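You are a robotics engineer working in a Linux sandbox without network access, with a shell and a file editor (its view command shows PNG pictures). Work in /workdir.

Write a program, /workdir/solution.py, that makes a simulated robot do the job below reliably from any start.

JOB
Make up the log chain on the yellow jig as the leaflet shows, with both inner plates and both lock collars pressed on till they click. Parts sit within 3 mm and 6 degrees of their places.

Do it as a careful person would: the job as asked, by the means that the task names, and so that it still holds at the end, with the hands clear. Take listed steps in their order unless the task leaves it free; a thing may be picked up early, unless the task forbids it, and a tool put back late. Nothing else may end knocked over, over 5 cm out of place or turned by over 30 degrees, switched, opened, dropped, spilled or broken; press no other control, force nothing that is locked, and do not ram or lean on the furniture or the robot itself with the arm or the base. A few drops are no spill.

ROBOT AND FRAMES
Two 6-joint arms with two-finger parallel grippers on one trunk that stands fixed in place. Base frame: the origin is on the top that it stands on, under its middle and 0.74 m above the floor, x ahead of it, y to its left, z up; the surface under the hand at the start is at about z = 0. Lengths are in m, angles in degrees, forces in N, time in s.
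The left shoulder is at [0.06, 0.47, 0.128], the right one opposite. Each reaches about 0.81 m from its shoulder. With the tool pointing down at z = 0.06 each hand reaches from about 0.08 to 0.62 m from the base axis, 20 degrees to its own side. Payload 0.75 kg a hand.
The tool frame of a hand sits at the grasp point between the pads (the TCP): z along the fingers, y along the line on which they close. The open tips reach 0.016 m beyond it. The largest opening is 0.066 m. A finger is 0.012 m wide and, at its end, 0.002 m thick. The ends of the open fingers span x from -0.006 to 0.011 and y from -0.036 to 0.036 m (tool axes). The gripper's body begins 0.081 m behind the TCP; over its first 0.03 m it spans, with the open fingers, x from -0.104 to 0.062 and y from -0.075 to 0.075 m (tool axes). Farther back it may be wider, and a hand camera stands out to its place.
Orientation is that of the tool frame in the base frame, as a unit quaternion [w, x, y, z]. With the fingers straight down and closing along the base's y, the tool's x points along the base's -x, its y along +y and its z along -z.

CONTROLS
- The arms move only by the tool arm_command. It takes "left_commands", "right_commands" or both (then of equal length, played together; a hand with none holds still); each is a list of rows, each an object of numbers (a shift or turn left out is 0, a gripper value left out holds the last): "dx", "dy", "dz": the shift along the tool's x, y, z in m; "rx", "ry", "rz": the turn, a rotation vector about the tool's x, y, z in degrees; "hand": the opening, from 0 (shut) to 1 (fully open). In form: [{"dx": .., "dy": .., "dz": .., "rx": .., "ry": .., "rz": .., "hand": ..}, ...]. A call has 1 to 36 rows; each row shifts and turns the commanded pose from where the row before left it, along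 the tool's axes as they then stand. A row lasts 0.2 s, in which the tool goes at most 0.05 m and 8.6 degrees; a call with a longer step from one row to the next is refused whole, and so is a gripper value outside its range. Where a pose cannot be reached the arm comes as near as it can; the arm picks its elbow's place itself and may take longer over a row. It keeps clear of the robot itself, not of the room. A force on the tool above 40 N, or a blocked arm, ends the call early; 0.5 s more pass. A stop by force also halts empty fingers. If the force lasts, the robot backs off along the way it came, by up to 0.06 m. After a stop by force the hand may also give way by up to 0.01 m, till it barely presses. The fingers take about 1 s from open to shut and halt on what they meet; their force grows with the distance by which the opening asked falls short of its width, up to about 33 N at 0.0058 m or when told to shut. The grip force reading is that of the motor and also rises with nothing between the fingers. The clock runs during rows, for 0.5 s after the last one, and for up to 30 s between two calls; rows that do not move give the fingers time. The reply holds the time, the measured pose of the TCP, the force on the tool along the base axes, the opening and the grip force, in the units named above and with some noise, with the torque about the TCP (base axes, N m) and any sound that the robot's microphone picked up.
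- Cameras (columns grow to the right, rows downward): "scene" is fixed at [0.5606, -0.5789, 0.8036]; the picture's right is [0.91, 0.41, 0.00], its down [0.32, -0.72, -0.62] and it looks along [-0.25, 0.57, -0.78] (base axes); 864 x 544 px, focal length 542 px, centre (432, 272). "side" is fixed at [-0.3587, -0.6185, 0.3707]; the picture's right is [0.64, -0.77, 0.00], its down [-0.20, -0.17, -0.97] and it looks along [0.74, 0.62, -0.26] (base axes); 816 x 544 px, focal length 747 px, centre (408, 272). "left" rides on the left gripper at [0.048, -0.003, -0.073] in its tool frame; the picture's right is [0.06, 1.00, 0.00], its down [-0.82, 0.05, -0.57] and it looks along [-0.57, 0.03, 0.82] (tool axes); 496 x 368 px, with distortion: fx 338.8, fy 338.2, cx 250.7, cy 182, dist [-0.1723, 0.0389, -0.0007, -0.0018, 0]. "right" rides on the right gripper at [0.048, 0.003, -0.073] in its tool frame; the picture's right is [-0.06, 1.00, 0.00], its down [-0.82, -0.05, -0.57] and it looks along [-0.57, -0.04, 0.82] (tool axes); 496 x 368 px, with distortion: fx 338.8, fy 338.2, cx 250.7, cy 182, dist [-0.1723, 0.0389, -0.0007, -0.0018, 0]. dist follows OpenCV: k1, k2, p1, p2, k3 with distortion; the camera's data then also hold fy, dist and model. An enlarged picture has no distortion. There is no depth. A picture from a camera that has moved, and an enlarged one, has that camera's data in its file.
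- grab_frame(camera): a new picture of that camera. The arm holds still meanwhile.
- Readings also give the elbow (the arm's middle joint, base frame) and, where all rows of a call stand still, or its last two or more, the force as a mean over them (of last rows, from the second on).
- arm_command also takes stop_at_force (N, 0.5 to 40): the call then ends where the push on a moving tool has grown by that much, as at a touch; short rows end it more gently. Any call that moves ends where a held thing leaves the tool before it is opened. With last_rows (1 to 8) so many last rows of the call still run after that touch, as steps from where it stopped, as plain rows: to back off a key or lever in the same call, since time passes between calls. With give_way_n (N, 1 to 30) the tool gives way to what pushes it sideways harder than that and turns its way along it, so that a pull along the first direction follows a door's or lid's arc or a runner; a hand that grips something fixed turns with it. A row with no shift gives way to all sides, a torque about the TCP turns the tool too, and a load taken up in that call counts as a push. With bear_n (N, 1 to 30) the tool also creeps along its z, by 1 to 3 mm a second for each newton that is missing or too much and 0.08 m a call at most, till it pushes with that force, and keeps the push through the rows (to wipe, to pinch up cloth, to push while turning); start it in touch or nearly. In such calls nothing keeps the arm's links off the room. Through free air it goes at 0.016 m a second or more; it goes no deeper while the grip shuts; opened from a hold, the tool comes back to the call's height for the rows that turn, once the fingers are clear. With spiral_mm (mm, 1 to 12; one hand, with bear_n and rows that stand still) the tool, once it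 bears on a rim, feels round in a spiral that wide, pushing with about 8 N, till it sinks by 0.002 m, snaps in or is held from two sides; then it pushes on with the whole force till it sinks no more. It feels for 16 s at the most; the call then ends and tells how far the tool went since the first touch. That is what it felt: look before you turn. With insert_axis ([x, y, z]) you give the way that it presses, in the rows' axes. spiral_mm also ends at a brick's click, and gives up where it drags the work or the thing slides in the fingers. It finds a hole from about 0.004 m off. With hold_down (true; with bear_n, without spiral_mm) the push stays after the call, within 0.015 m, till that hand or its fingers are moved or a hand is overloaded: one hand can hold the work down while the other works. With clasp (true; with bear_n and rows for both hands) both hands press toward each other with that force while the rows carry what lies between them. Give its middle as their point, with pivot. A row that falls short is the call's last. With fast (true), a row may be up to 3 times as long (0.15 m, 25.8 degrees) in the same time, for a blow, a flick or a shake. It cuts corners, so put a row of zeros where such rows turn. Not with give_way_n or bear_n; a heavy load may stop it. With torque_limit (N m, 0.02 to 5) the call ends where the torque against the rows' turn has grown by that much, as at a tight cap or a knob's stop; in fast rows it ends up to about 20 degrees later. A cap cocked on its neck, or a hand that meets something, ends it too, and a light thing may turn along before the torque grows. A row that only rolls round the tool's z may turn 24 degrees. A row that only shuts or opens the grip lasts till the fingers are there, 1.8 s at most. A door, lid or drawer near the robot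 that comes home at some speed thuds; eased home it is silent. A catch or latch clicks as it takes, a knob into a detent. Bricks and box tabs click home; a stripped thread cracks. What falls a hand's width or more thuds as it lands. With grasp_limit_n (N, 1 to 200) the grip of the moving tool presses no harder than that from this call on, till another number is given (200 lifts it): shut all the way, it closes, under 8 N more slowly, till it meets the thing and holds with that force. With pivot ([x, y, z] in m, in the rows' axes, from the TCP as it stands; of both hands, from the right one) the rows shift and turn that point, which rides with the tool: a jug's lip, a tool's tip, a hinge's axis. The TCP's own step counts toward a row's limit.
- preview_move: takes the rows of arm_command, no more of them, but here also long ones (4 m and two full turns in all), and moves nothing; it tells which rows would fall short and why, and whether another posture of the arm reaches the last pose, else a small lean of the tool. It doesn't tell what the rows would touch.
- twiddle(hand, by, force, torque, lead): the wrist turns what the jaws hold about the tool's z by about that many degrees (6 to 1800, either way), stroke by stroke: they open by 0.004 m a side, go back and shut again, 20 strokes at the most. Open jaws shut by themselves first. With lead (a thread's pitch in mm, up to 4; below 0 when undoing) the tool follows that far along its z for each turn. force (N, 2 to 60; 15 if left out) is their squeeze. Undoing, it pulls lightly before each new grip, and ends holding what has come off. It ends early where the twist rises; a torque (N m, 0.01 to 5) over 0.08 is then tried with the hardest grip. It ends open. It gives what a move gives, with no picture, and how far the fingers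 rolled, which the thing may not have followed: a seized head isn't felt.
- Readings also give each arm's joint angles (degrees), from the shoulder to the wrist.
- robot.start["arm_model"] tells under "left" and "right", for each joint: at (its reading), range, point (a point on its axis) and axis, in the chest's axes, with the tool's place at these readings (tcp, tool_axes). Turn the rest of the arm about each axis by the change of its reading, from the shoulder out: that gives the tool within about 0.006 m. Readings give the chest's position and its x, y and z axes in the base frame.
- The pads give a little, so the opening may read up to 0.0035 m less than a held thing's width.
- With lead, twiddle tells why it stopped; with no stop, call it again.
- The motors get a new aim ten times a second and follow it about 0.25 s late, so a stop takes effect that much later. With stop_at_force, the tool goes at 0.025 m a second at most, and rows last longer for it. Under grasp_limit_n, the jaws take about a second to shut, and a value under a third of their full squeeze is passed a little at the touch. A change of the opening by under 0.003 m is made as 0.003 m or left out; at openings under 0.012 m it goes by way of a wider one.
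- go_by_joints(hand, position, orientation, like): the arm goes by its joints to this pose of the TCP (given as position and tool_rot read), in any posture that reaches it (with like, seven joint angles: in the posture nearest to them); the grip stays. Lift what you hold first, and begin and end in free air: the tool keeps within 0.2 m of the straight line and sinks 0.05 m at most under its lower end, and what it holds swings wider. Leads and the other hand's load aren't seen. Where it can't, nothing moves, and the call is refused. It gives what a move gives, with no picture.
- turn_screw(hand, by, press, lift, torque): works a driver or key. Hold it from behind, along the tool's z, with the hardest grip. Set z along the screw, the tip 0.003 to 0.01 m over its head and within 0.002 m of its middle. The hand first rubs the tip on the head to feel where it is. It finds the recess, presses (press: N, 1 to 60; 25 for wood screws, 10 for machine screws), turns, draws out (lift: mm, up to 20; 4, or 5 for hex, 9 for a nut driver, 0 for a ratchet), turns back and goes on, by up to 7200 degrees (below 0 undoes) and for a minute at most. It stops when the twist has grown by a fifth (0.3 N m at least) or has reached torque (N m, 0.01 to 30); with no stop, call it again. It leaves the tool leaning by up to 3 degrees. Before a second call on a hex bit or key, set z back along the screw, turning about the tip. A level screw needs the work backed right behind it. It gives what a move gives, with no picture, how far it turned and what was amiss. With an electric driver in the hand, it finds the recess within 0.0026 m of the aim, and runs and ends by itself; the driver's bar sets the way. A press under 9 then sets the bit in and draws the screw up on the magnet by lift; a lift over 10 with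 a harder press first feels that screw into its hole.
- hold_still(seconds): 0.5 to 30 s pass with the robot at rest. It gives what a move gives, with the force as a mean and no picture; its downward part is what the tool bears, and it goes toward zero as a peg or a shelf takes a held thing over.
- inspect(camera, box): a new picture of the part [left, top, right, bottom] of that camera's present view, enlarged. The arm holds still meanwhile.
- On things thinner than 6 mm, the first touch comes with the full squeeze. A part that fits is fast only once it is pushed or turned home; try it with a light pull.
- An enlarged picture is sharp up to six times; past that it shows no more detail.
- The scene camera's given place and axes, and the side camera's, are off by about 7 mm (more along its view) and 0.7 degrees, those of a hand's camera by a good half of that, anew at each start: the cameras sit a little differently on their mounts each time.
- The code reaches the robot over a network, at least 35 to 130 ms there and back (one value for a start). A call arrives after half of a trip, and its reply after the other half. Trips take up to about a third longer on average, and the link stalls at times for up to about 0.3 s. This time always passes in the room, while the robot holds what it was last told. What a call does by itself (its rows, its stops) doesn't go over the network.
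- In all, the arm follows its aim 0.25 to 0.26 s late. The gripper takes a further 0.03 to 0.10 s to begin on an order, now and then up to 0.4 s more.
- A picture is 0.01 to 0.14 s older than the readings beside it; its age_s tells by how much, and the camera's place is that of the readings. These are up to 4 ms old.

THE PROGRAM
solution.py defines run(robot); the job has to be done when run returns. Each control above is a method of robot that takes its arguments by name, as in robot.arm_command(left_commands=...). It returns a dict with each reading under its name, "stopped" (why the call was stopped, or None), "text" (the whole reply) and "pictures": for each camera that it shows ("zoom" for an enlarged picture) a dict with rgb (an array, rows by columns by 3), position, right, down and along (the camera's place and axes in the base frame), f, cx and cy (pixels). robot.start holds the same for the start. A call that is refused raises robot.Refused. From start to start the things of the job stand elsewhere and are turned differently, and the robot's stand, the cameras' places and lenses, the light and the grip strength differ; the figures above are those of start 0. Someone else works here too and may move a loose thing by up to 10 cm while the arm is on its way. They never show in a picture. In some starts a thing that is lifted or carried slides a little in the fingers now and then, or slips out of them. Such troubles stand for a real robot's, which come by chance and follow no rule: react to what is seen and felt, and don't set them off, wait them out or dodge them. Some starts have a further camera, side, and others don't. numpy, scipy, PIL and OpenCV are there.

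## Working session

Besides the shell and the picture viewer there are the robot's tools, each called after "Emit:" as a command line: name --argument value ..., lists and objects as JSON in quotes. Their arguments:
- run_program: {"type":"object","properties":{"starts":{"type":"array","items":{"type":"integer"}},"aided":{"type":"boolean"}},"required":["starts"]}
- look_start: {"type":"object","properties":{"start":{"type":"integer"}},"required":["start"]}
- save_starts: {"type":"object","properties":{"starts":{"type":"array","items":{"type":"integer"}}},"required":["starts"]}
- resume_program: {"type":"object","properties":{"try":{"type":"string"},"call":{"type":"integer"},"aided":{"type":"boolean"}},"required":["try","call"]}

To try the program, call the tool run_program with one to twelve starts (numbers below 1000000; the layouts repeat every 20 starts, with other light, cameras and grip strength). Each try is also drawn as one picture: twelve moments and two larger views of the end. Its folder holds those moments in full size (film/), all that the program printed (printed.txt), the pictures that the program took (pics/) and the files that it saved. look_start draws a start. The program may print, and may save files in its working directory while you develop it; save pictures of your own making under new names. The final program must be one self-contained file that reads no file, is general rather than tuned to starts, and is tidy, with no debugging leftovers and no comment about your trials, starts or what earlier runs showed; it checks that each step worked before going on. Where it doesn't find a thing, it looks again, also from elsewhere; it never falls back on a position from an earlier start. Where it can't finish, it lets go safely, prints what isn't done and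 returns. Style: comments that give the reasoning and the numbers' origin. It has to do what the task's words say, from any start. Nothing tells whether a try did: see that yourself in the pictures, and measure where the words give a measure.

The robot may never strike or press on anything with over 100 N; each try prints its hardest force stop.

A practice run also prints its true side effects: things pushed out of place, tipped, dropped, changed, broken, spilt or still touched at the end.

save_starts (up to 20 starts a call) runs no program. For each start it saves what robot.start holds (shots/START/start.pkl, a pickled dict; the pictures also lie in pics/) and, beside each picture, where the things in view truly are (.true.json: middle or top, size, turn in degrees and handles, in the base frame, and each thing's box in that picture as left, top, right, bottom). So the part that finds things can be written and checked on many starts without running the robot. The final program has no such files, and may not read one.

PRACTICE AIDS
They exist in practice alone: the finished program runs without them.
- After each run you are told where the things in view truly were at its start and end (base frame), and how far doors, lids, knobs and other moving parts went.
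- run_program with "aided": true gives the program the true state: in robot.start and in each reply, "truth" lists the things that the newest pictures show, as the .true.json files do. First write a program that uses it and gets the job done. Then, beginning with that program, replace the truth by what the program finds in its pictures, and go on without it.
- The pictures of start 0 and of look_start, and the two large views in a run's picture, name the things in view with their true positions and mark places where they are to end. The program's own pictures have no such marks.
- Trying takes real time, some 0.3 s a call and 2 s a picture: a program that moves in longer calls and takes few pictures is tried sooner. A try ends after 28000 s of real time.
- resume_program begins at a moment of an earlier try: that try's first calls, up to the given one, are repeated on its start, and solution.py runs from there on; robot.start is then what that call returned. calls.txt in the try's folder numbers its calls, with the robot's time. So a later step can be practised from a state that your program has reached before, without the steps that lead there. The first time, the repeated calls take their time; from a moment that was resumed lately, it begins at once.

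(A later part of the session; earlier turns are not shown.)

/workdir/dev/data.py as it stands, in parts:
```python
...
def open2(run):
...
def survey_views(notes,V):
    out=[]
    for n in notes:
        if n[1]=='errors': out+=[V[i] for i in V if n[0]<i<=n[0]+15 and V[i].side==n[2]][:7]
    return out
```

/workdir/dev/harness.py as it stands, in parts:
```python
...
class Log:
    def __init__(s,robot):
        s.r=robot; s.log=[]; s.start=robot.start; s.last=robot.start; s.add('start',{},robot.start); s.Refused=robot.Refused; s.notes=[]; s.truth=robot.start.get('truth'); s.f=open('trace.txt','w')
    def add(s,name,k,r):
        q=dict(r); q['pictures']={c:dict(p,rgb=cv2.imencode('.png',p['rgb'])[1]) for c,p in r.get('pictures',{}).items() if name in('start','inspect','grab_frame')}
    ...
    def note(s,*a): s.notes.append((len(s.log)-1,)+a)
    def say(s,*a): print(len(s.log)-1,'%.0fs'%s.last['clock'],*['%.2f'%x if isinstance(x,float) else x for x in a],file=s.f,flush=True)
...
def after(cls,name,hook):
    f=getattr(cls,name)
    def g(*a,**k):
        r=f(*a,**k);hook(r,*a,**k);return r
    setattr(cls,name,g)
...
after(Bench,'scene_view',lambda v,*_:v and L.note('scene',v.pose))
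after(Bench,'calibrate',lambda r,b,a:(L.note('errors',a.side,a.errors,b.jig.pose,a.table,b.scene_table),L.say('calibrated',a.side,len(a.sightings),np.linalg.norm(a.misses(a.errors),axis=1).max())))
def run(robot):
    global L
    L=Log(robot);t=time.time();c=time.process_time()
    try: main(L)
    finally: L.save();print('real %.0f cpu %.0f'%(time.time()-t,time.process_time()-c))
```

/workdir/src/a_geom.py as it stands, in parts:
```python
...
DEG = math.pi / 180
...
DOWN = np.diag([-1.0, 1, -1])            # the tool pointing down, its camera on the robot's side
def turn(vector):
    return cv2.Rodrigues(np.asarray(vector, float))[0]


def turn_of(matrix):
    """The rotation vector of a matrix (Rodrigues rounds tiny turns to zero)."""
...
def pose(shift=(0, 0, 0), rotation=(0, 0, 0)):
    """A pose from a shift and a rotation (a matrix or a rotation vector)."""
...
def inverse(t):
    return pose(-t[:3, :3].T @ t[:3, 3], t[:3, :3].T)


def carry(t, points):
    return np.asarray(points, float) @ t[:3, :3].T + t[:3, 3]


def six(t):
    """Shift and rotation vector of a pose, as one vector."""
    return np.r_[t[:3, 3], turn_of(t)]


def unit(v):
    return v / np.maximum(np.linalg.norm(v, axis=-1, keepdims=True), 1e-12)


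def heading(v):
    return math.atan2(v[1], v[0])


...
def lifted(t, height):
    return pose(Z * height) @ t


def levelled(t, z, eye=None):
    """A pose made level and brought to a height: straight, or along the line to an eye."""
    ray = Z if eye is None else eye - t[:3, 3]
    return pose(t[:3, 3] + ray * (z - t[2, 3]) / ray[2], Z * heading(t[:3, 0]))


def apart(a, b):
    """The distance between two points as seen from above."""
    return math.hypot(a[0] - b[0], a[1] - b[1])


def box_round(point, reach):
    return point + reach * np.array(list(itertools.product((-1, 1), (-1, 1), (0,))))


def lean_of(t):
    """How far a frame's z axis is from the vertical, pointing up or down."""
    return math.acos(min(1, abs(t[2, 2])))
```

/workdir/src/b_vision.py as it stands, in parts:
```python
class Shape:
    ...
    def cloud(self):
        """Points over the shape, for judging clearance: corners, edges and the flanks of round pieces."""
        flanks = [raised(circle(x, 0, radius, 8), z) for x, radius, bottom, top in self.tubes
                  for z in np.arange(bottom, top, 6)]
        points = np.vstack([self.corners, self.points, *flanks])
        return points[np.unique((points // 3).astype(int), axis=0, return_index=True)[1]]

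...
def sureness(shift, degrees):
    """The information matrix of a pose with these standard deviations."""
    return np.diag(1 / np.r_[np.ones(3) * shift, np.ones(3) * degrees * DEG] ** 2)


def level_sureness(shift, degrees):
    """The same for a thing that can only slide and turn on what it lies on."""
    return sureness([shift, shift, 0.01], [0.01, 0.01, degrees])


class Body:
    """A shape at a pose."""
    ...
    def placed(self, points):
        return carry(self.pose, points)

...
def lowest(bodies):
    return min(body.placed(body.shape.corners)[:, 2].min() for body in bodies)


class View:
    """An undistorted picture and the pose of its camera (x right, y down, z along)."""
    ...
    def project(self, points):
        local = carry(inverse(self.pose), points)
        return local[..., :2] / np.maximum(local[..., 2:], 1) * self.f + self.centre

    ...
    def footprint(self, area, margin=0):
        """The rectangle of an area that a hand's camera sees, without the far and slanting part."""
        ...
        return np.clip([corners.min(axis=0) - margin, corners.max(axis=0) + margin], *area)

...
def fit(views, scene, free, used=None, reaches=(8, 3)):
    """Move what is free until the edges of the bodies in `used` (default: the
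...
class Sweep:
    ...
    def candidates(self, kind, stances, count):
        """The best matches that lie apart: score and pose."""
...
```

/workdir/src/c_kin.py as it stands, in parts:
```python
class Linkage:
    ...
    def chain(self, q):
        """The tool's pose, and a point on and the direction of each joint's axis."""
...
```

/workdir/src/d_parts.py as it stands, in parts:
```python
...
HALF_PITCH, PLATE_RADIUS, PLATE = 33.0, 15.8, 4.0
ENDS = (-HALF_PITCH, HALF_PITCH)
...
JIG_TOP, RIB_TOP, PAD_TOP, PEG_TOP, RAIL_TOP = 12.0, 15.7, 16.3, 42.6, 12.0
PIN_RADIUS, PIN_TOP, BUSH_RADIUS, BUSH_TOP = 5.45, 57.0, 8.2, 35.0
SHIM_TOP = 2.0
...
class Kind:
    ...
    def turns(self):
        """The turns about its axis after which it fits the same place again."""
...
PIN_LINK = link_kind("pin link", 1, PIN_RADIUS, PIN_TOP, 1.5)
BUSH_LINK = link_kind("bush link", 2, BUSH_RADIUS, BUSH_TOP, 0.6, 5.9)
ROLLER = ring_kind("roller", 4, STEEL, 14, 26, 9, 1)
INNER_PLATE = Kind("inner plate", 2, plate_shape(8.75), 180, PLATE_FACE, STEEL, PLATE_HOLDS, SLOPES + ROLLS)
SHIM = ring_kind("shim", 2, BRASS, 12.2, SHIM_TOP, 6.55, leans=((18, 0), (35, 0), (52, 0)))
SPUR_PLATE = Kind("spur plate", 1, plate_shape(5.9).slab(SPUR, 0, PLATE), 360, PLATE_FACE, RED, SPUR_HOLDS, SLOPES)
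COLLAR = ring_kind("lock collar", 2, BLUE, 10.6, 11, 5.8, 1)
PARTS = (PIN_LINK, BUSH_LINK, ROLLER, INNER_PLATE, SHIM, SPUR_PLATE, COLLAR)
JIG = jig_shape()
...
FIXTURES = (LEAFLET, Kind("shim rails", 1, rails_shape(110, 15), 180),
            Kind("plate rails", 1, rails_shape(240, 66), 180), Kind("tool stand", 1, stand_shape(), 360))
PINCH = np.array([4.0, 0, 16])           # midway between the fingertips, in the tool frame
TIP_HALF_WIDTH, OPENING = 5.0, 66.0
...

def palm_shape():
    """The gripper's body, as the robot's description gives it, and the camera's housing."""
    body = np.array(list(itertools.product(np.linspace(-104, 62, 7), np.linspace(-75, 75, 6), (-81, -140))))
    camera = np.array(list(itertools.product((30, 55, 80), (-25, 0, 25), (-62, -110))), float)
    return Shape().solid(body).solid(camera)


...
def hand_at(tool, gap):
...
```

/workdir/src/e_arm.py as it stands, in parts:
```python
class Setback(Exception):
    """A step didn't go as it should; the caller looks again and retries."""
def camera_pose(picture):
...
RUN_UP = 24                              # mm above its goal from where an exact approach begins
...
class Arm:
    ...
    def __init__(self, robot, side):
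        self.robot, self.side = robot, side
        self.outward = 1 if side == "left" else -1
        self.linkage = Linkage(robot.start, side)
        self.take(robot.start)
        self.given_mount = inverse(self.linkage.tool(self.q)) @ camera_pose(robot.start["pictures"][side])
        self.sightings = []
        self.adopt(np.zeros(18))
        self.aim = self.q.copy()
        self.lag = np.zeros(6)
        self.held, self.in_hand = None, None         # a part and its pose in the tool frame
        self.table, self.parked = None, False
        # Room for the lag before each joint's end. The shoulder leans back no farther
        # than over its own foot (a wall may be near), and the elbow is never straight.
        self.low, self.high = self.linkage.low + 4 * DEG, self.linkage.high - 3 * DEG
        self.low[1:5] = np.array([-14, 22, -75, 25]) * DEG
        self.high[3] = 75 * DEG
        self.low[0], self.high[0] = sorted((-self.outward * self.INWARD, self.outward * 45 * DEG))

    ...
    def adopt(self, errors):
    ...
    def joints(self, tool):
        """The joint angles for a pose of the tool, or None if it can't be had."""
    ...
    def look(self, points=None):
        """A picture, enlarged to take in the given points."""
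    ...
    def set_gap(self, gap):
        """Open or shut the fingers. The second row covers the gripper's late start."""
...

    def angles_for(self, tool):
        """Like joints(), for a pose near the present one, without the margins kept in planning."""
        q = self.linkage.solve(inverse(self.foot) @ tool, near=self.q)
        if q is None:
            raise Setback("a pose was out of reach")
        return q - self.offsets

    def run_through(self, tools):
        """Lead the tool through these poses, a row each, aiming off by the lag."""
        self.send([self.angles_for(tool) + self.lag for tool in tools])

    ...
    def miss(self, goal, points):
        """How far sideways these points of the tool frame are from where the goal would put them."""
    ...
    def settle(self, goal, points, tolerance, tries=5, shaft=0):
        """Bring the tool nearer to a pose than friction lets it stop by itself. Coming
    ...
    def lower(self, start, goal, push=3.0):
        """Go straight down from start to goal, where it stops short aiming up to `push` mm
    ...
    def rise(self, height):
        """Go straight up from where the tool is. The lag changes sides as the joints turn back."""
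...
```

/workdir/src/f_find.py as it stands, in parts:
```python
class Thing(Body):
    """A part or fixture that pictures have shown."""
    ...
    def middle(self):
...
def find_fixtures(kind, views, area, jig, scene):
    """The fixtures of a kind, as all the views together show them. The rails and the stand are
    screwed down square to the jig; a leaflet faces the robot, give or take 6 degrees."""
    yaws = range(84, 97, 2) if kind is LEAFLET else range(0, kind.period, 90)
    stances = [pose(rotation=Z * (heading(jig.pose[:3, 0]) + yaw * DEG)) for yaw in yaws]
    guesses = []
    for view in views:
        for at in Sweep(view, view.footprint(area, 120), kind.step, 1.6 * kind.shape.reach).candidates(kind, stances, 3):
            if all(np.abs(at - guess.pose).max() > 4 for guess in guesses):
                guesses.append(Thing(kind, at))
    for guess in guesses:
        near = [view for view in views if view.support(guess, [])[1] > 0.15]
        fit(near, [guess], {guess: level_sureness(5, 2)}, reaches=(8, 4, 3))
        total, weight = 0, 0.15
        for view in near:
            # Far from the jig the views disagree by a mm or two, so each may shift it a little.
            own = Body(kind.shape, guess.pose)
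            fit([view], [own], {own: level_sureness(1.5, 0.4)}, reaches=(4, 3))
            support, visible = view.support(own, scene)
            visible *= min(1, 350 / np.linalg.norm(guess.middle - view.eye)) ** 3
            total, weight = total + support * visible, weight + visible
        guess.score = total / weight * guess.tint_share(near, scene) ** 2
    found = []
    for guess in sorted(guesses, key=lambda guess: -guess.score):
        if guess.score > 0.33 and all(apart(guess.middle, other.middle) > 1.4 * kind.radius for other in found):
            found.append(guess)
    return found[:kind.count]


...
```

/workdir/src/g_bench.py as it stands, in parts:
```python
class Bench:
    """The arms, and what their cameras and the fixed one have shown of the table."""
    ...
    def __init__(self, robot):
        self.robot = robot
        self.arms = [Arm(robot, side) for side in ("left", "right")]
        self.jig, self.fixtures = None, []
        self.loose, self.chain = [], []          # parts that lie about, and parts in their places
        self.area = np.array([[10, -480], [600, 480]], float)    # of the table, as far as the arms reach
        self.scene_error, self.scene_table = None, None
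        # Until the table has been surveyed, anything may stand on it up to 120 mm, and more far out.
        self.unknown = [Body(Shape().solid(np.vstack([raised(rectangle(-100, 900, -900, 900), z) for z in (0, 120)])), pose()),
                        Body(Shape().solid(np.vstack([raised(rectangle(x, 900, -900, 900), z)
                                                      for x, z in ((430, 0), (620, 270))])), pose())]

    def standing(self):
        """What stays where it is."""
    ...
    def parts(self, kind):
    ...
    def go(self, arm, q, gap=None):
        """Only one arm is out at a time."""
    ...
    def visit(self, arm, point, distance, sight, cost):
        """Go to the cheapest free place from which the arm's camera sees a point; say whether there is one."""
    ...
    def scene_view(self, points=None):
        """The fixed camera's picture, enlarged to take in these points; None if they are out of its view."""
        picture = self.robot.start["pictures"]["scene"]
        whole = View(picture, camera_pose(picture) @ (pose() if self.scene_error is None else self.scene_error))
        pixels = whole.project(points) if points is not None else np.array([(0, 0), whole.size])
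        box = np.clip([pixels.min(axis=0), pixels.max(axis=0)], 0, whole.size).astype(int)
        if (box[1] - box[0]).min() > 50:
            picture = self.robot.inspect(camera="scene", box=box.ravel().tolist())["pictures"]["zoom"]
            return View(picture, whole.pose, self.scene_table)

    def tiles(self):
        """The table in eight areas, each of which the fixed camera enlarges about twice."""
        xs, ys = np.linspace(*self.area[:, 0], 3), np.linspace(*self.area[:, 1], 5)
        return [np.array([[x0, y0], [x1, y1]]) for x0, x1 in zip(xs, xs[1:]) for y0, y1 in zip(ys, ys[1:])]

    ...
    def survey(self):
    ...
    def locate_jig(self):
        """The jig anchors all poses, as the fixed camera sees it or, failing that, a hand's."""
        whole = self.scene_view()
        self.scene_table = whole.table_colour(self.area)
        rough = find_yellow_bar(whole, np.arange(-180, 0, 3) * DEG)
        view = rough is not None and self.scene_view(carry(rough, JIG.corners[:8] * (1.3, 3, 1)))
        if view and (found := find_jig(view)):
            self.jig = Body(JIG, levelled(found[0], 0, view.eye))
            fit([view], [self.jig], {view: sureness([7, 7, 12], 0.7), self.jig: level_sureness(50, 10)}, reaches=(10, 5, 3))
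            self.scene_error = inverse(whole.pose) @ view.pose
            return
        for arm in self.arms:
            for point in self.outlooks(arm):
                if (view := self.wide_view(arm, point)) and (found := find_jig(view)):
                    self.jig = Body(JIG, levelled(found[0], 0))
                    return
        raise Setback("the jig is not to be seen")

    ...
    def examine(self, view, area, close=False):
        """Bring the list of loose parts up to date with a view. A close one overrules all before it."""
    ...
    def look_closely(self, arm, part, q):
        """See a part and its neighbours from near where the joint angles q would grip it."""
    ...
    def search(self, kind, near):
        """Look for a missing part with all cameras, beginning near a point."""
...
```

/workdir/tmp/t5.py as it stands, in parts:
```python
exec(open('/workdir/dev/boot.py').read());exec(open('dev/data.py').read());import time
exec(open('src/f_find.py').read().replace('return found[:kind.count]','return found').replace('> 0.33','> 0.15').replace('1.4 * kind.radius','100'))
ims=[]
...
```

```bash
cd /workdir && python3 - <<'E'
p='src/f_find.py';s=open(p).read()
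s=s.replace("candidates(kind, stances, 3)","candidates(kind, stances, 4)").replace("{guess: level_sureness(5, 2)}, reaches=(8, 4, 3))","{guess: level_sureness(6, 2)}, reaches=(12, 7, 4, 3))")
open(p,'w').write(s)
p='src/g_bench.py';s=open(p).read()
s=s.replace('''        self.scene_error, self.scene_table = None, None
''','''        self.scene = View(robot.start["pictures"]["scene"], camera_pose(robot.start["pictures"]["scene"]))
''')
old=s[s.index('        picture = self.robot.start["pictures"]["scene"]\n'):s.index('    def tiles(')]
new='''        pixels = self.scene.project(points) if points is not None else np.array([(0, 0), self.scene.size])
        box = np.clip([pixels.min(axis=0), pixels.max(axis=0)], 0, self.scene.size).astype(int)
        if (box[1] - box[0]).min() > 50:
            picture = self.robot.inspect(camera="scene", box=box.ravel().tolist())["pictures"]["zoom"]
            return View(picture, self.scene.pose, self.scene.table)

'''
s=s.replace(old,new)
s=s.replace("self.scene_table = whole","self.scene.table = whole").replace("self.scene_error = inverse(whole.pose) @ view.pose","self.scene.pose = view.pose")
open(p,'w').write(s)
E
cat > src/h_plan.py <<'E'
class Slot:
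    """A part's place in the chain. `seat` gives its pose from the parts below as they now lie.
    The heights are those from which it comes straight down (`entry`), where it meets its
    guide (`catch`) and where the fingertips land (`floor`). `play` is how far off it may meet the guide."""

    def __init__(self, kind, seat, entry, catch, play, floor=0.0, pressed=False):
        self.kind, self.seat, self.entry, self.catch = kind, seat, entry, catch
        self.play, self.floor, self.pressed = play, floor, pressed


def leaflet_steps(bench):
    """The slots of each step in turn, made once the step before is done."""
    def on(body, x, z):
        return lambda: levelled(body.pose @ pose(X * x), z)

    def between_pin_and_peg(side):
        def seat():
            pin, peg = pin_link.placed(X * side * HALF_PITCH), bench.jig.placed(X * side * 3 * HALF_PITCH)
            return levelled(pose((pin + peg) / 2, Z * heading(side * (peg - pin))), PAD_TOP)
        return seat

    pins, bushes = JIG_TOP + PIN_TOP, PAD_TOP + BUSH_TOP
    yield [Slot(PIN_LINK, on(bench.jig, 0, JIG_TOP), PAD_TOP, PAD_TOP, 1.3, RIB_TOP)]
    pin_link = bench.chain[0]
    yield [Slot(BUSH_LINK, between_pin_and_peg(side), pins, pins, 2.0, PAD_TOP) for side in (-1, 1)]
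    bush_links = bench.chain[1:3]
    yield [Slot(ROLLER, on(link, x, PAD_TOP + PLATE), pins, bushes, 2.4) for link in bush_links for x in ENDS]
    yield [Slot(INNER_PLATE, on(link, 0, bushes - PLATE), pins, bushes, 1.1, pressed=True) for link in bush_links]
    yield [Slot(SHIM, on(pin_link, x, bushes), pins, pins, 2.5, bushes) for x in ENDS]
    # The spur lies along its plate's y, and the chain's y points away from the robot.
    yield [Slot(SPUR_PLATE, on(pin_link, 0, bushes + SHIM_TOP), pins, pins, 1.9)]
    yield [Slot(COLLAR, on(pin_link, x, bushes + SHIM_TOP + PLATE), pins, pins, 2.5, pressed=True) for x in ENDS]


# Plans are ranked by a cost; 1 is about as bad as the tool leaning 20 degrees.
Grip = namedtuple("Grip", "cost arm part hold tool gap")
Placing = namedtuple("Placing", "cost slot spin")
Spot = namedtuple("Spot", "cost tool")
RELAY = 3.5                              # the cost of laying a part down to take it anew
STEEPEST = 33 * DEG                      # beyond this lean the gripper's body nears the table
RELEASE = 7                              # mm by which the fingers open to let go


def posture_cost(arm, tool, rise):
    """What speaks against the arm holding this pose and coming down to it from so much higher."""
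    if -tool[2, 2] < math.cos(STEEPEST):
        return math.inf
    low = arm.joints(tool)
    high = None if low is None else arm.joints(lifted(tool, rise))
    if high is None or abs(high[5] - low[5]) > 1:
        return math.inf
    stretch = max(0, 38 * DEG - min(low[2], high[2])) / (16 * DEG)
    return (lean_of(tool) / (20 * DEG)) ** 2 + stretch ** 2 + 0.03 * low[5] ** 2 + 0.1 * abs(low[3])


def crowding_cost(room, tool, gap, floor, heights=(0,)):
    """The fingers come within about 1 mm of where they are sent; 6 mm of room is plenty."""
    clearance = min(room.clearance(hand_at(lifted(tool, height), gap), 6, floor) for height in heights)
    return (6 - clearance) ** 2 / 8 if clearance > 0.8 else math.inf


def grip_pose(part, hold, yaw, tilt, offset, depth):
    """The tool's pose for a hold: turned and tilted against the part, shifted along its
    side, and with the fingertips so deep under its top, as far as the table lets them."""
    rotation = turn(Z * yaw * DEG) @ DOWN @ turn(Y * tilt * DEG)
    # Tilted fingertips reach the deepest with one corner, so that is brought nearer the middle.
    aim = PINCH + X * (offset + np.clip(tilt / 12, -1, 1) * -2.5)
    tool = pose(hold.top, rotation) @ pose(-aim)
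    tool = part.pose @ lifted(tool, hold.top[2] - depth - fingertip_height(tool, hold.width))
    return lifted(tool, max(0, -fingertip_height(tool, hold.width)))


def grip_choices(kind):
    """Ways to take a part, as arguments for grip_pose with the room left at each side, and their cost."""
    for hold in kind.holds:
        thin = hold.height < 6
        # Thin parts are held best with the tips below their underside; thick ones must be able to stand free.
        depths = {hold.height + 3: 0, hold.height: 0.3} if thin else {min(12, hold.height - 3): 0}
        for yaw, tilt, offset, depth, margin in itertools.product(
                range(0, 360, 15 if hold.is_round else 180), (0, -10, 10, -20, 20, -30, 30, -45, 45, -60, 60),
                (0, -4, 4) if hold.is_round else (0,), depths, (5, 2.5)):
            cost = hold.cost + min(3, (tilt / (18 if thin else 30)) ** 2) + 0.3 * abs(offset) + depths[depth] + (margin < 5)
            yield cost, hold, (yaw, tilt, offset, depth), margin


def best_placing(arm, in_hand, width, slots, room):
    """The best slot, and turn in it, for a part that lies so in this hand; None if there is none."""
    options = []
    for slot in slots:
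        seat = slot.seat()
        for spin in slot.kind.turns():
            tool = seat @ spin @ inverse(in_hand)
            options.append((posture_cost(arm, tool, slot.entry + 5 + RUN_UP - seat[2, 3]), slot, spin, tool))
    best = Placing(math.inf, None, None)
    for cost, slot, spin, tool in sorted(options, key=lambda option: option[0]):
        if cost >= best.cost:
            break
        tips = fingertip_height(tool, width)
        drop = max(0, slot.floor - tips)
        cost += (drop / 5) ** 2 + crowding_cost(room, lifted(tool, drop), width + RELEASE, tips + drop)
        if cost < best.cost:
            best = Placing(cost, slot, spin)
    return best if best.slot else None


def best_grip(bench, arms, parts, slots, relay=RELAY, limit=20, but=()):
    """The cheapest way for one of the arms to take one of the parts, counting what it
    then costs to bring it into one of the slots; None if there is none under the limit."""
    rooms = {part: bench.room([part, *but]) for part in parts}
    pairs = [(arm, part) for arm in arms for part in parts if apart(part.middle, arm.linkage.shoulder) < 720]
    best, onward = Grip(limit, *[None] * 5), {}
    for choice_cost, hold, how, margin in sorted(grip_choices(parts[0].kind), key=lambda choice: choice[0]):
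        if choice_cost >= best.cost:
            break
        for arm, part in pairs:
            tool, gap = grip_pose(part, hold, *how), hold.width + 2 * margin
            cost = choice_cost + posture_cost(arm, tool, 20 + RUN_UP)
            cost += 2 * sum(np.abs(six(inverse(failed) @ tool) / np.repeat((8, 0.35), 3)).max() < 1 for failed in part.failed_grips)
            if cost >= best.cost:
                continue
            in_hand = inverse(tool) @ part.pose
            key = (arm, part, hold, *in_hand[:3, 2 if hold.is_round and not part.kind.period else 0:].round(1).ravel())
            if key not in onward:
                placing = best_placing(arm, in_hand, hold.width, slots, rooms[part])
                onward[key] = min(placing.cost if placing else math.inf, relay + part.relays)
            cost += onward[key]
            if cost < best.cost:
                cost += crowding_cost(rooms[part], tool, gap, fingertip_height(tool, hold.width), (0, 10))
            if cost < best.cost:
                best = Grip(cost, arm, part, hold, tool, gap)
    return best if best.arm else None


def strain(arm, point):
    """A rough cost of working at a point: an upright tool reaches 560 mm, and the waist has its limit."""
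    way = point - arm.linkage.shoulder
    return (max(0, math.hypot(*way[:2]) - 520) / 40) ** 2 + max(0, -arm.outward * heading(way) - 70 * DEG) / (3 * DEG)


def laying_poses(arm, place):
    """Tool poses that lay the held part over a place, as level as the tool's lean allows, and their cost."""
    part = arm.held
    for yaw in range(0, 360, 20):
        level = pose(rotation=Z * yaw * DEG) @ inverse(arm.in_hand)
        lean = math.acos(np.clip(-level[2, 2], -1, 1))
        for rest in {max(0, lean - most * DEG) for most in (15, 31)}:
            tool = pose(rotation=unit(np.cross(Z, level[:3, 2])) * rest) @ level
            bodies = [Body(part.shape, tool @ arm.in_hand), hand_at(tool, arm.gap)[0]]
            tool = pose(place - bodies[0].placed(part.kind.centre) * (1, 1, 0) - Z * lowest(bodies)) @ tool
            yield posture_cost(arm, tool, 40) + (rest / (20 * DEG)) ** 2, tool


def best_spot(bench, arm, slots, shun=None):
    """Where to lay the held part down so that it can be brought into one of the
    slots from there or, without slots, just out of the way of the part to shun."""
    room, part, here = bench.room(), arm.held, arm.tool()[:3, 3]
    takers = {taker: min(strain(taker, slot.seat()[:3, 3]) for slot in slots) for taker in bench.arms} if slots else {arm: 0}
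    places = [np.array([x, y, 0.0]) for x in np.arange(120, 520, 12) for y in np.arange(-300, 400, 20)]
    guesses = [strain(arm, place) + min(strain(taker, place) + takers[taker] for taker in takers) + apart(place, here) / 400
               for place in places]
    best, tried = Spot(math.inf, None), 0
    for i in np.argsort(guesses):
        place = places[i]
        if tried >= 8 and best.tool is not None or tried > 60:
            break
        if np.linalg.norm(room.cloud[:, :2] - place[:2], axis=1).min() < 27 or shun and apart(place, shun.middle) < 120:
            continue
        for cost, tool in sorted(laying_poses(arm, place), key=lambda option: option[0]):
            laid = Thing(part.kind, levelled(tool @ arm.in_hand, 0))
            if cost < best.cost and room.clearance([laid], 11) >= 11:
                cost += crowding_cost(room, tool, arm.gap + RELEASE + 3, 0) + apart(place, here) / 400
                if cost < best.cost:
                    tried += 1
                    if slots:
                        grip = best_grip(bench, bench.arms, [laid], slots, relay=8, limit=min(12, best.cost - cost))
                        cost += grip.cost if grip else math.inf
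                    best = min(best, Spot(cost, tool), key=lambda spot: spot.cost)
                    break
    if best.tool is None:
        raise Setback("there is no free spot on the table")
    return best.tool


E
cat > src/i_job.py <<'E'
class Job:
    """Takes the parts one by one and fits them, looking before and after each move."""

    def __init__(self, bench):
        self.bench = bench
        self.last_seen = {}                  # by kind, where a part was that has gone missing

    def fill(self, slots):
        setbacks = 0
        while slots:
            count = len(slots)
            try:
                self.advance(slots)
            except Setback as trouble:
                print(f"{slots[0].kind.name}: {trouble}")
                setbacks += 1
                if setbacks > 10:
                    raise
                self.recover()
            setbacks *= len(slots) == count

    def advance(self, slots):
        """Bring one part into its slot, or to where it can be taken better."""
        arm = next((arm for arm in self.bench.arms if arm.held), None) or self.fetch(slots)
        placing = best_placing(arm, arm.in_hand, arm.hold.width, slots, self.bench.room())
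        if placing and placing.cost < RELAY + 1 + arm.held.relays:
            self.put(arm, placing.slot, placing.spin)
            slots.remove(placing.slot)
        else:
            self.lay_down(arm, best_spot(self.bench, arm, slots))

    def recover(self):
        for arm in self.bench.arms:
            if arm.parked:
                continue
            if arm.held and arm.gap < arm.hold.width - 5:
                self.last_seen[arm.held.kind], arm.held = arm.tool()[:3, 3], None
            height = 80 - lowest(arm.bodies())
            if height > 0:
                arm.rise(height)

    # ---- taking

    def fetch(self, slots):
        bench, kind = self.bench, slots[0].kind
        if not bench.parts(kind):
            bench.search(kind, self.last_seen.get(kind, bench.jig.pose[:3, 3]))
        grip = best_grip(bench, bench.arms, bench.parts(kind), slots)
        if not grip:
            raise Setback("no grip is free")
        arm, part = grip.arm, grip.part
        self.last_seen[kind] = part.middle
        bench.look_closely(arm, part, arm.joints(grip.tool))
        grip = best_grip(bench, [arm], [part], slots)
        if not grip:
            raise Setback("no grip is free after all")
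        self.pick(grip)
        return arm

    def clear_height(self, tool, gap, room):
        """From how high over a pose the hand has room for its run-up."""
        clearances = [room.clearance(hand_at(lifted(tool, height), gap), 11) for height in range(6, 90, 6)]
        return 12 + 6 * max((i for i, clearance in enumerate(clearances) if clearance < clearances[-1] - 1), default=0)

    def pick(self, grip):
        bench, (_, arm, part, hold, tool, gap) = self.bench, grip
        height = self.clear_height(tool, gap, bench.room())
        bench.go(arm, arm.reachable(lifted(tool, height + RUN_UP / 2)), gap)
        arm.settle(lifted(tool, height), [PINCH], 0.9, tries=3)
        # A last look, between the open fingers: the part may have been moved meanwhile.
        view, planned, scene = arm.look(part.placed(part.shape.corners)), part.pose, bench.standing() + bench.loose
        fit([view], scene, {part: sureness([2, 2, 0.5], [0.5, 0.5, 2])}, [part], (16, 8, 4))
        if view.support(part, scene)[0] < 0.3:
            part.score = 0
            raise Setback("it isn't between the fingers")
        tool = pose(part.placed(hold.top) - carry(planned, hold.top)) @ tool
        if arm.miss(lifted(tool, height), [PINCH]) > 1.2:
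            arm.settle(lifted(tool, height), [PINCH], 0.9, tries=3)
        part.failed_grips.append(tool)
        # On a thin part the tips are sent 1 mm deeper, to be sure that they touch what it lies on.
        short = arm.lower(lifted(tool, height), lifted(tool, -(hold.height < 6)))
        if short > 3:
            raise Setback(f"the fingers landed on something, {short:.0f} mm too high")
        arm.set_gap(0)
        if not -4.5 < arm.gap - hold.width < 1.5:
            width = arm.gap
            arm.set_gap(gap)
            raise Setback(f"the fingers closed to {width:.0f} mm")
        in_hand = inverse(arm.tool()) @ part.pose
        arm.held, arm.hold, arm.in_hand = part, hold, pose(-Y * carry(in_hand, hold.top)[1]) @ in_hand
        bench.loose.remove(part)
        arm.rise(height + 6)
        self.check_hand(arm, arm.look(carry(arm.tool() @ arm.in_hand, part.shape.corners)))
        part.failed_grips.clear()

    def check_hand(self, arm, view):
        """Fit the held part, which may have slid in the fingers."""
        if arm.gap < arm.hold.width - 5:
            raise Setback("it slipped out of the fingers")
        tool = arm.tool(view.q)
        best, found = -1, None
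        for shift in ((0, 0, 0), (2.5, 0, 0), (-2.5, 0, 0), (0, 0, 3), (5, 0, 0), (-5, 0, 0)):
            held = Body(arm.held.shape, tool @ pose(shift) @ arm.in_hand)
            fit([view], [held], {held: sureness(2, 3)}, reaches=(24, 12, 6, 4))
            support = view.support(held, [])[0]
            if support > best + 0.05:
                best, found = support, held
            if best > 0.55:
                break
        arm.in_hand = inverse(tool) @ found.pose
        view.blinds.append(found)
        return best

    # ---- putting

    def check_chain(self, view):
        """Fit the camera to the jig and the parts on it. Returns the pose that takes
        the bench's coordinates to where the arm's readings have things here."""
        bench, read = self.bench, view.pose
        fit([view], [bench.jig, *bench.chain], {view: sureness(1.5, 0.25), **{part: level_sureness(0.5, 0.5) for part in bench.chain}},
            reaches=(16, 8, 4))
        return read @ inverse(view.pose)

    def sight(self, arm, slot, spin):
        """The tool's pose that seats the held part, from one picture of both."""
        seat = slot.seat()
        view = arm.look(np.vstack([carry(arm.tool() @ arm.in_hand, slot.kind.shape.corners),
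                                   box_round(seat[:3, 3], slot.kind.radius + 22)]))
        self.check_hand(arm, view)
        return self.check_chain(view) @ slot.seat() @ spin @ inverse(arm.in_hand)

    def put(self, arm, slot, spin):
        bench, part = self.bench, arm.held
        goal, seat = slot.seat() @ spin @ inverse(arm.in_hand), slot.seat()[2, 3]
        wait, shaft = slot.catch + 3 - seat, slot.entry + 2 - slot.catch
        holes = [(x, 0, 0) for x in (ENDS if part.kind.period else (0,))]
        bench.go(arm, arm.reachable(lifted(goal, wait + shaft + RUN_UP / 2)))
        arm.settle(lifted(goal, wait + shaft), carry(arm.in_hand, holes), 1, tries=1)
        goal = self.sight(arm, slot, spin)
        for attempt in range(6):
            aimed = goal
            arm.settle(lifted(aimed, wait), carry(arm.in_hand, holes), slot.play / 3, shaft=shaft)
            goal = self.sight(arm, slot, spin)
            if arm.miss(lifted(goal, wait), carry(arm.in_hand, holes)) < slot.play * (0.45 + 0.08 * attempt):
                break
        else:
            raise Setback("it can't be held over its place")
        aimed = lifted(aimed, goal[2, 3] - aimed[2, 3])
        drop = max(0, slot.floor - fingertip_height(aimed, arm.hold.width))
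        short = arm.lower(lifted(aimed, wait), lifted(aimed, drop - 0.5))
        self.seat(arm, slot, aimed, short + drop)
        self.let_go(arm, slot.entry + 8)
        self.verify(arm, part, slot)

    def seat(self, arm, slot, aimed, short):
        if slot.pressed:
            self.press(arm, slot, aimed, short)
        elif short > max(4, slot.catch - slot.seat()[2, 3] - 3):
            raise Setback(f"it stops {short:.0f} mm over its seat")

    def press(self, arm, slot, aimed, short):
        raise NotImplementedError

    def let_go(self, arm, height):
        arm.set_gap(arm.hold.width + RELEASE)
        arm.held = None
        arm.rise(max(15, height - fingertip_height(arm.tool(), arm.gap)))

    def verify(self, arm, part, slot):
        """See that the part lies in its slot, else put it down as loose."""
        bench, part.pose = self.bench, slot.seat()
        q = arm.q
        bench.chain.append(part)
        bench.visit(arm, part.middle, 190, 28, lambda other, lean: np.abs(other - q).sum() / DEG + math.hypot(*lean))
        view = arm.look(box_round(part.middle, part.kind.radius + 35))
        self.check_chain(view)
        level = part.pose
        fit([view], bench.standing(), {part: sureness([1, 1, 2], [3, 3, 2])}, [part], (12, 6, 4))
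        self.verdict = view.support(part, bench.standing())[0], six(inverse(slot.seat()) @ part.pose)
        part.pose = level

    def lay_down(self, arm, tool):
        bench, part = self.bench, arm.held
        height = max(20, self.clear_height(tool, arm.gap + RELEASE, bench.room()))
        bench.go(arm, arm.reachable(lifted(tool, height + RUN_UP / 2)))
        arm.settle(lifted(tool, height), [PINCH], 1.5, tries=2)
        arm.lower(lifted(tool, height), lifted(tool, -0.5))
        part.pose = levelled(arm.tool() @ arm.in_hand, 0)
        part.relays += 1
        self.let_go(arm, height)
        bench.loose.append(part)


E
python3 - <<'E'
p='/workdir/src/d_parts.py';s=open(p).read()
s=s.replace('''def palm_shape():''','''def fingertip_height(tool, gap):
    """How high the lowest inner corner of the fingertips is."""
    return carry(tool, PINCH)[2] - abs(tool[2, 0]) * TIP_HALF_WIDTH - abs(tool[2, 1]) * gap / 2


def palm_shape():''')
open(p,'w').write(s)
p='/workdir/src/e_arm.py';s=open(p).read()
s=s.replace("self.held, self.in_hand = None, None         # a part and its pose in the tool frame","self.held, self.hold, self.in_hand = None, None, None     # a part, by what, and its pose in the tool frame")
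s=s.replace("def angles_for(self, tool):","def reachable(self, tool):").replace("self.angles_for(","self.reachable(")
open(p,'w').write(s)
p='/workdir/dev/harness.py';s=open(p).read()
s=s.replace("b.scene_table","b.scene.table")
s=s.replace("def run(robot):",'''def before(cls,name,hook):
    f=getattr(cls,name)
    def g(*a,**k): hook(*a,**k);return f(*a,**k)
    setattr(cls,name,g)
def traced(name,hook):
    f=globals()[name]
    def g(*a,**k):
        t=time.process_time();r=f(*a,**k);hook(r,time.process_time()-t,*a,**k);return r
    globals()[name]=g
import inspect as _i,os,sys
def caller(): return _i.stack(0)[3].function
SHARED={id(o):n for n,o in enumerate([JIG,*PARTS,*FIXTURES,*[k.shape for k in PARTS+FIXTURES],*[h for k in PARTS for h in k.holds]])}
SHAREDL=[JIG,*PARTS,*FIXTURES,*[k.shape for k in PARTS+FIXTURES],*[h for k in PARTS for h in k.holds]]
class Pk(pickle.Pickler):
    def persistent_id(s,o):
        if isinstance(o,Log): return 'L'
        if id(o) in SHARED: return SHARED[id(o)]
        if isinstance(o,type) and o.__name__ in globals() and globals()[o.__name__] is o: return 'c'+o.__name__
class Up(pickle.Unpickler):
    def persistent_load(s,i): return L if i=='L' else globals()[i[1:]] if isinstance(i,str) else SHAREDL[i]
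def snapshot(bench):
    for a in bench.arms: a.reply={k:v for k,v in a.reply.items() if k!='pictures'}
    bench.scene.gx=bench.scene.gy=None;bench.scene.rgb=None
    Pk(open('state_%d.pkl'%(len(L.log)-1),'wb')).dump(bench)
before(Job,'advance',lambda j,s:(snapshot(j.bench),L.say('=== advance',s[0].kind.name,len(s))))
traced('best_grip',lambda r,t,b,arms,parts,*a,**k:caller()=='best_spot' or L.say('grip',*((r.cost,r.arm.side,r.part.middle.round(),'lean',round(lean_of(r.tool)/DEG),'partlean',round(lean_of(r.part.pose)/DEG),'gap',r.gap,'tips',fingertip_height(r.tool,r.hold.width),'q',(r.arm.joints(r.tool)/DEG).round()) if r else (None,)),'cpu',t))
traced('best_placing',lambda r,t,*a,**k:caller()=='best_grip' or L.say('placing',r and (round(r.cost,2),r.slot.seat()[:3,3].round())))
traced('best_spot',lambda r,t,*a,**k:L.say('spot',r[:3,3].round(),round(lean_of(r)/DEG),'cpu',t))
after(Arm,'settle',lambda r,a,*x,**k:L.say(' settle',r))
after(Arm,'lower',lambda r,a,s,g,*x,**k:L.say(' lower short',r,'miss',a.miss(g,[PINCH]),'F',a.force))
after(Arm,'set_gap',lambda r,a,g:L.say(' gap',g,'->',a.gap,a.squeeze))
after(Job,'check_hand',lambda r,j,a,v:(L.say(' in hand',r,a.in_hand[:3,3],a.in_hand[:3,2]/DEG,'gap',a.gap),L.note('held',a.held.kind.name,a.in_hand)))
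after(Job,'check_chain',lambda r,j,v:(L.say(' chain',v.support(j.bench.jig,j.bench.chain)[0],np.array([v.support(p,j.bench.chain)[0] for p in j.bench.chain[-3:]]),'drift',carry(r,j.bench.jig.pose[:3,3]+Z*50)-j.bench.jig.pose[:3,3]-Z*50,turn_of(r)/DEG),L.note('chain',v.pose,[(p.kind.name,p.pose) for p in j.bench.chain])))
def _sight(r,j,a,slot,spin):
    P=carry(a.in_hand,[(x,0,0) for x in (ENDS if slot.kind.period else (0,))]);L.say(' sight off',(carry(a.tool(),P)-carry(r,P)).ravel())
after(Job,'sight',_sight)
after(Job,'verify',lambda r,j,a,p,s:L.say(' verify',j.verdict[0],j.verdict[1][:3],j.verdict[1][3:]/DEG))
after(Bench,'examine',lambda r,b,v,area,close=False:(L.note('loose',[(p.kind.name,p.pose,p.score,p.evidence) for p in b.loose]),close and L.say(' close',[(p.kind.name[:6],round(p.score-1,2),*p.middle.round(1).tolist(),round(lean_of(p.pose)/DEG)) for p in b.loose if np.all((p.middle[:2]>area[0])&(p.middle[:2]<area[1]))])))
before(Job,'recover',lambda j:L.say('!!! setback',sys.exc_info()[1]))
def _add(r,s,name,k,rep):
    t=rep.get('text','')
    if any(w in t for w in('click','thud','crack','sound','hear')) or rep.get('stopped'): s.say('  ##',rep.get('stopped'),[l for l in t.split('\\n') if any(w in l for w in('click','thud','crack','sound','hear'))])
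after(Log,'add',_add)
def run(robot):''')
s=s.replace("s.r=robot; s.log=[];","s.f=open('trace.txt','w'); s.r=robot; s.log=[];").replace("; s.f=open('trace.txt','w')\n","\n")
open(p,'w').write(s)
E
cat > dev/exp7.py <<'E'
def main(L):
    B=Bench(L);B.survey();J=Job(B)
    for slots in leaflet_steps(B): J.fill(slots)
def press(self,arm,slot,aimed,short):
    snapshot(self.bench);L.say('PRESS',short)
    for d in range(2,34,3):
        arm.run_through([lifted(aimed,-d)]);L.say('   push',d,'at',arm.tool()[:3,3]-aimed[:3,3],'F',arm.force,'lag',(arm.aim-arm.q)/DEG)
        if 'click' in arm.reply['text']: L.say(arm.reply['text']);break
    arm.run_through([lifted(aimed,-d/2),aimed])
Job.press=press
E
./mk.sh dev/exp7.py
cat > tmp/t6.py <<'E'
exec(open('/workdir/dev/boot.py').read());exec(open('dev/data.py').read());import time
run='runs/014_start19'
log,notes,V,jig=open2(run)
class R: start=log[0][2]
B=Bench(R);B.jig=jig;B.unknown=[]
for n in notes:
    if n[1]=='errors': a=B.arms[n[2]=='right'];a.adopt(n[3]);a.table=n[5];a.q=B.PARKED
W=survey_views(notes,V)
for v in W: B.examine(v,v.footprint(B.area))
print([(p.kind.name,p.middle.round(),round(lean_of(p.pose)/DEG)) for p in B.loose])
for slots in leaflet_steps(B):
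    while slots:
        t=time.time();g=best_grip(B,B.arms,B.parts(slots[0].kind),slots);a=g.arm
        print(slots[0].kind.name,round(g.cost,2),a.side,g.part.middle.round(),round(lean_of(g.tool)/DEG),g.gap,round(fingertip_height(g.tool,g.hold.width),1),'%.1fs'%(time.time()-t),end=' ')
        a.held,a.hold,a.in_hand,a.gap=g.part,g.hold,inverse(g.tool)@g.part.pose,g.hold.width-2;B.loose.remove(g.part);a.q=a.joints(g.tool)
        p=best_placing(a,a.in_hand,g.hold.width,slots,B.room())
        if p and p.cost<4.5: print('->',round(p.cost,2),p.slot.seat()[:3,3].round());g.part.pose=p.slot.seat();B.chain.append(g.part);slots.remove(p.slot)
        else:
            t=time.time();T=best_spot(B,a,slots);g.part.pose=levelled(T@a.in_hand,0);g.part.relays+=1;B.loose.append(g.part);print('spot',g.part.middle.round(),round(lean_of(T)/DEG),'%.1fs'%(time.time()-t))
        a.held=None
E
export OPENBLAS_NUM_THREADS=1; python3 tmp/t6.py
```

```text
[('lock collar', array([ 449., -120.,    5.]), 0), ('shim', array([ 449., -187.,    0.]), 0), ('bush link', array([244., 197.,  17.]), 0), ('pin link', array([395., 238.,  28.]), 0), ('lock collar', array([476., 216.,   3.]), 0), ('roller', array([363., 152.,  10.]), 0), ('roller', array([ 221., -108.,   10.]), 0), ('roller', array([278., -60.,  12.]), 0), ('inner plate', array([ 360., -270.,   11.]), 0), ('bush link', array([437.,  95.,  18.]), 0), ('spur plate', array([ 442., -270.,    8.]), 0), ('roller', array([507., -43.,  13.]), 0), ('shim', array([319.,  55.,   6.]), 23), ('inner plate', array([ 244., -262.,   13.]), 17)]
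pin link 1.29 left [395. 238.  28.] 0 41.6 -0.0 0.0s -> 1.22 [358. -31.  12.]
bush link 0.03 left [244. 197.  17.] 0 41.6 0.0 0.0s -> 0.01 [358.  35.  16.]
bush link 3.52 left [437.  95.  18.] 0 41.6 0.0 0.1s spot [276.  20.  18.] 0 0.2s
bush link 0.05 right [276.  20.  18.] 0 41.6 0.0 0.0s -> 0.02 [357. -97.  16.]
roller 0.0 left [363. 152.  10.] 0 38 10.7 0.1s -> 0.0 [359.  68.  20.]
roller 0.01 right [278. -60.  12.] 0 38 12.8 0.1s -> 0.0 [ 356. -130.   20.]
roller 0.01 right [ 221. -108.   10.] 0 38 10.5 0.0s -> 0.0 [357. -64.  20.]
roller 2.46 right [507. -43.  13.] 20 38 13.6 0.2s -> 1.0 [358.   2.  20.]
inner plate 0.06 right [ 360. -270.   11.] 0 41.6 5.5 0.0s -> 0.02 [357. -97.  47.]
inner plate 1.49 right [ 244. -262.   13.] 12 41.6 5.3 0.0s -> 0.8 [358.  35.  47.]
shim 0.01 right [ 449. -187.    0.] 0 34.4 -0.0 0.0s -> 0.0 [357. -64.  51.]
shim 3.06 left [319.  55.   6.] 13 34.4 2.3 2.8s -> 0.25 [358.   2.  51.]
spur plate 0.09 right [ 442. -270.    8.] 0 65.6 2.9 0.0s -> 0.04 [358. -31.  53.]
lock collar 0.01 right [ 449. -120.    5.] 0 31.2 1.7 0.0s -> 0.0 [357. -64.  57.]
lock collar 0.17 left [476. 216.   3.] 0 31.2 0.1 0.0s -> 0.17 [358.   2.  57.]
```

Emit:
run_program --starts '[8,19]' --aided true

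```text
start 8: the program crashed; ended at 996 s after 516 calls; force stops 0; side effects: none; picture: runs/015_start8/film.png
truly, at the start (base frame, m): pin link middle [0.24, 0.134, 0.029], turned -87.0 degrees; bush link middle [0.18, 0.239, 0.017], turned -1.0 degrees; chain roller middle [0.174, 0.314, 0.013], turned 74.0 degrees; chain roller middle [0.178, 0.011, 0.013], turned -85.0 degrees; brass shim middle [0.4, 0.204, 0.001], turned -30.0 degrees; bush link middle [0.466, 0.311, 0.017], turned 122.0 degrees; chain roller middle [0.434, -0.024, 0.013], turned -76.0 degrees; chain roller middle [0.286, 0.002, 0.013], turned -91.0 degrees; brass shim middle [0.372, 0.279, 0.001], turned 115.0 degrees; spur plate middle [0.447, -0.215, 0.014], turned -93.0 degrees; inner plate middle [0.232, -0.134, 0.002], turned -114.0 degrees; lock collar middle [0.485, -0.062, 0.006], turned -10.0 degrees; inner plate middle [0.355, -0.21, 0.014], turned -90.0 degrees; lock collar middle [0.373, -0.124, 0.006], turned 175.0 degrees; sanding arbor middle [0.305, -0.38, 0.061], turned -90.0 degrees; leaflet middle [0.643, -0.009, 0.133], turned -90.0 degrees
truly, at the end (base frame, m): pin link middle [0.354, 0.027, 0.044], turned -89.0 degrees; bush link middle [0.18, 0.239, 0.017], turned -1.0 degrees; chain roller middle [0.174, 0.314, 0.013], turned 74.0 degrees; chain roller middle [0.178, 0.011, 0.013], turned -85.0 degrees; brass shim middle [0.4, 0.204, 0.001], turned -30.0 degrees; bush link middle [0.466, 0.311, 0.017], turned 122.0 degrees; chain roller middle [0.434, -0.024, 0.013], turned -76.0 degrees; chain roller middle [0.286, 0.002, 0.013], turned -91.0 degrees; brass shim middle [0.372, 0.279, 0.001], turned 115.0 degrees; spur plate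 middle [0.447, -0.215, 0.014], turned -93.0 degrees; inner plate middle [0.232, -0.134, 0.002], turned -114.0 degrees; lock collar middle [0.485, -0.062, 0.006], turned -10.0 degrees; inner plate middle [0.355, -0.21, 0.014], turned -90.0 degrees; lock collar middle [0.373, -0.124, 0.006], turned 175.0 degrees; thumb screw middle [0.305, -0.49, 0.034], turned 90.0 degrees; brass washer middle [0.435, -0.475, 0.014], turned 90.0 degrees
pin link: it stops 6 mm over its seat
pin link: it stops 5 mm over its seat
pin link: it stops 4 mm over its seat
pin link: it stops 5 mm over its seat
pin link: it stops 5 mm over its seat
pin link: stopped in row 5 (left hand): the held thing left the tool; the commanded pose is now the measured one
pin link: no pin link is to be seen
pin link: no pin link is to be seen
pin link: no pin link is to be seen
pin link: no pin link is to be seen
pin link: no pin link is to be seen
real 2024 cpu 354
Traceback (most recent call last):
  File "solution.py", line 1882, in run
    try: main(L)
         ~~~~^^^
  File "solution.py", line 1886, in main
    for slots in leaflet_steps(B): J.fill(slots)
                                   ~~~~~~^^^^^^^
  File "solution.py", line 1628, in fill
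    self.advance(slots)
    ~~~~~~~~~~~~^^^^^^^
  File "solution.py", line 1838, in g
    def g(*a,**k): hook(*a,**k);return f(*a,**k)
                                       ~^^^^^^^^
  File "solution.py", line 1639, in advance
    arm = next((arm for arm in self.bench.arms if arm.held), None) or self.fetch(slots)
                                                                      ~~~~~~~~~~^^^^^^^
  File "solution.py", line 1662, in fetch
    bench.search(kind, self.last_seen.get(kind, bench.jig.pose[:3, 3]))
    ~~~~~~~~~~~~^^^^^^^^^^^^^^^^^^^^^^^^^^^^^^^^^^^^^^^^^^^^^^^^^^^^^^^
  File "solution.py", line 1430, in search
    raise Setback(f"no {kind.name} is to be seen")
<run_path>.Setback: no pin link is to be seen

start 19: the program crashed; ended at 621 s after 277 calls; force stops 1, the hardest at 44 N; side effects: lc pins is still touched; picture: runs/015_start19/film.png
truly, at the start (base frame, m): pin link middle [0.389, 0.244, 0.029], turned 52.0 degrees; bush link middle [0.237, 0.201, 0.017], turned -14.0 degrees; chain roller middle [0.354, 0.164, 0.013], turned -6.0 degrees; chain roller middle [0.276, -0.059, 0.013], turned 150.0 degrees; brass shim middle [0.447, -0.177, 0.001], turned 108.0 degrees; bush link middle [0.432, 0.098, 0.017], turned -88.0 degrees; chain roller middle [0.505, -0.037, 0.013], turned 177.0 degrees; chain roller middle [0.221, -0.111, 0.013], turned 50.0 degrees; brass shim middle [0.311, 0.064, 0.008], turned -86.0 degrees; spur plate middle [0.46, -0.264, 0.014], turned -85.0 degrees; inner plate middle [0.252, -0.26, 0.009], turned -90.0 degrees; lock collar middle [0.466, 0.224, 0.006], turned -158.0 degrees; inner plate middle [0.364, -0.265, 0.014], turned -90.0 degrees; lock collar middle [0.45, -0.116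, 0.006], turned -136.0 degrees; sanding arbor middle [0.305, -0.43, 0.061], turned -90.0 degrees; wide washer middle [0.435, -0.45, 0.014], turned 90.0 degrees
truly, at the end (base frame, m): pin link middle [0.357, -0.03, 0.069], turned 113.0 degrees; bush link middle [0.235, 0.225, 0.017], turned 6.0 degrees; chain roller middle [0.354, 0.164, 0.013], turned -6.0 degrees; chain roller middle [0.276, -0.059, 0.013], turned 150.0 degrees; brass shim middle [0.447, -0.177, 0.001], turned 108.0 degrees; bush link middle [0.432, 0.098, 0.017], turned -88.0 degrees; chain roller middle [0.505, -0.037, 0.013], turned 177.0 degrees; chain roller middle [0.221, -0.111, 0.013], turned 50.0 degrees; brass shim middle [0.292, 0.07, 0.001], turned -77.0 degrees; spur plate middle [0.46, -0.264, 0.014], turned -85.0 degrees; inner plate middle [0.252, -0.26, 0.009], turned -90.0 degrees; lock collar middle [0.466, 0.224, 0.006], turned -158.0 degrees; inner plate middle [0.364, -0.265, 0.014], turned -90.0 degrees; lock collar middle [0.45, -0.116, 0.006], turned -136.0 degrees; pilot drill middle [0.305, -0.49, 0.059], turned 90.0 degrees; sanding arbor middle [0.305, -0.43, 0.061], turned -90.0 degrees
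pin link: it stops 5 mm over its seat
pin link: it stops 5 mm over its seat
pin link: it stops 5 mm over its seat
pin link: it stops 5 mm over its seat
pin link: it stops 5 mm over its seat
pin link: it stops 5 mm over its seat
pin link: stopped in row 10 (left hand): the force on the tool passed its limit at 44 N (the readings are from after the stop); the commanded pose is now the measured one
pin link: a pose was out of reach
pin link: a pose was out of reach
pin link: a pose was out of reach
pin link: a pose was out of reach
real 1232 cpu 67
Traceback (most recent call last):
  File "solution.py", line 1882, in run
    try: main(L)
         ~~~~^^^
  File "solution.py", line 1886, in main
    for slots in leaflet_steps(B): J.fill(slots)
                                   ~~~~~~^^^^^^^
  File "solution.py", line 1628, in fill
    self.advance(slots)
    ~~~~~~~~~~~~^^^^^^^
  File "solution.py", line 1838, in g
    def g(*a,**k): hook(*a,**k);return f(*a,**k)
                                       ~^^^^^^^^
  File "solution.py", line 1642, in advance
    self.put(arm, placing.slot, placing.spin)
    ~~~~~~~~^^^^^^^^^^^^^^^^^^^^^^^^^^^^^^^^^
  File "solution.py", line 1752, in put
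    bench.go(arm, arm.reachable(lifted(goal, wait + shaft + RUN_UP / 2)))
    ~~~~~~~~^^^^^^^^^^^^^^^^^^^^^^^^^^^^^^^^^^^^^^^^^^^^^^^^^^^^^^^^^^^^^
  File "solution.py", line 1275, in go
    arm.travel(q, self.room(), gap)
    ~~~~~~~~~~^^^^^^^^^^^^^^^^^^^^^
  File "solution.py", line 991, in travel
    return self.glide([self.q, *corners[::1 if tuck else 2], goal], gap)
           ~~~~~~~~~~^^^^^^^^^^^^^^^^^^^^^^^^^^^^^^^^^^^^^^^^^^^^^^^^^^^
  File "solution.py", line 1013, in glide
    self.send(aims + [corners[-1] + self.sag(corners[-1])], gap)
    ~~~~~~~~~^^^^^^^^^^^^^^^^^^^^^^^^^^^^^^^^^^^^^^^^^^^^^^^^^^^
  File "solution.py", line 931, in send
    self.command(rows[i:i + 36])
    ~~~~~~~~~~~~^^^^^^^^^^^^^^^^
  File "solution.py", line 915, in command
    raise Setback(trouble)
<run_path>.Setback: a pose was out of reach
```

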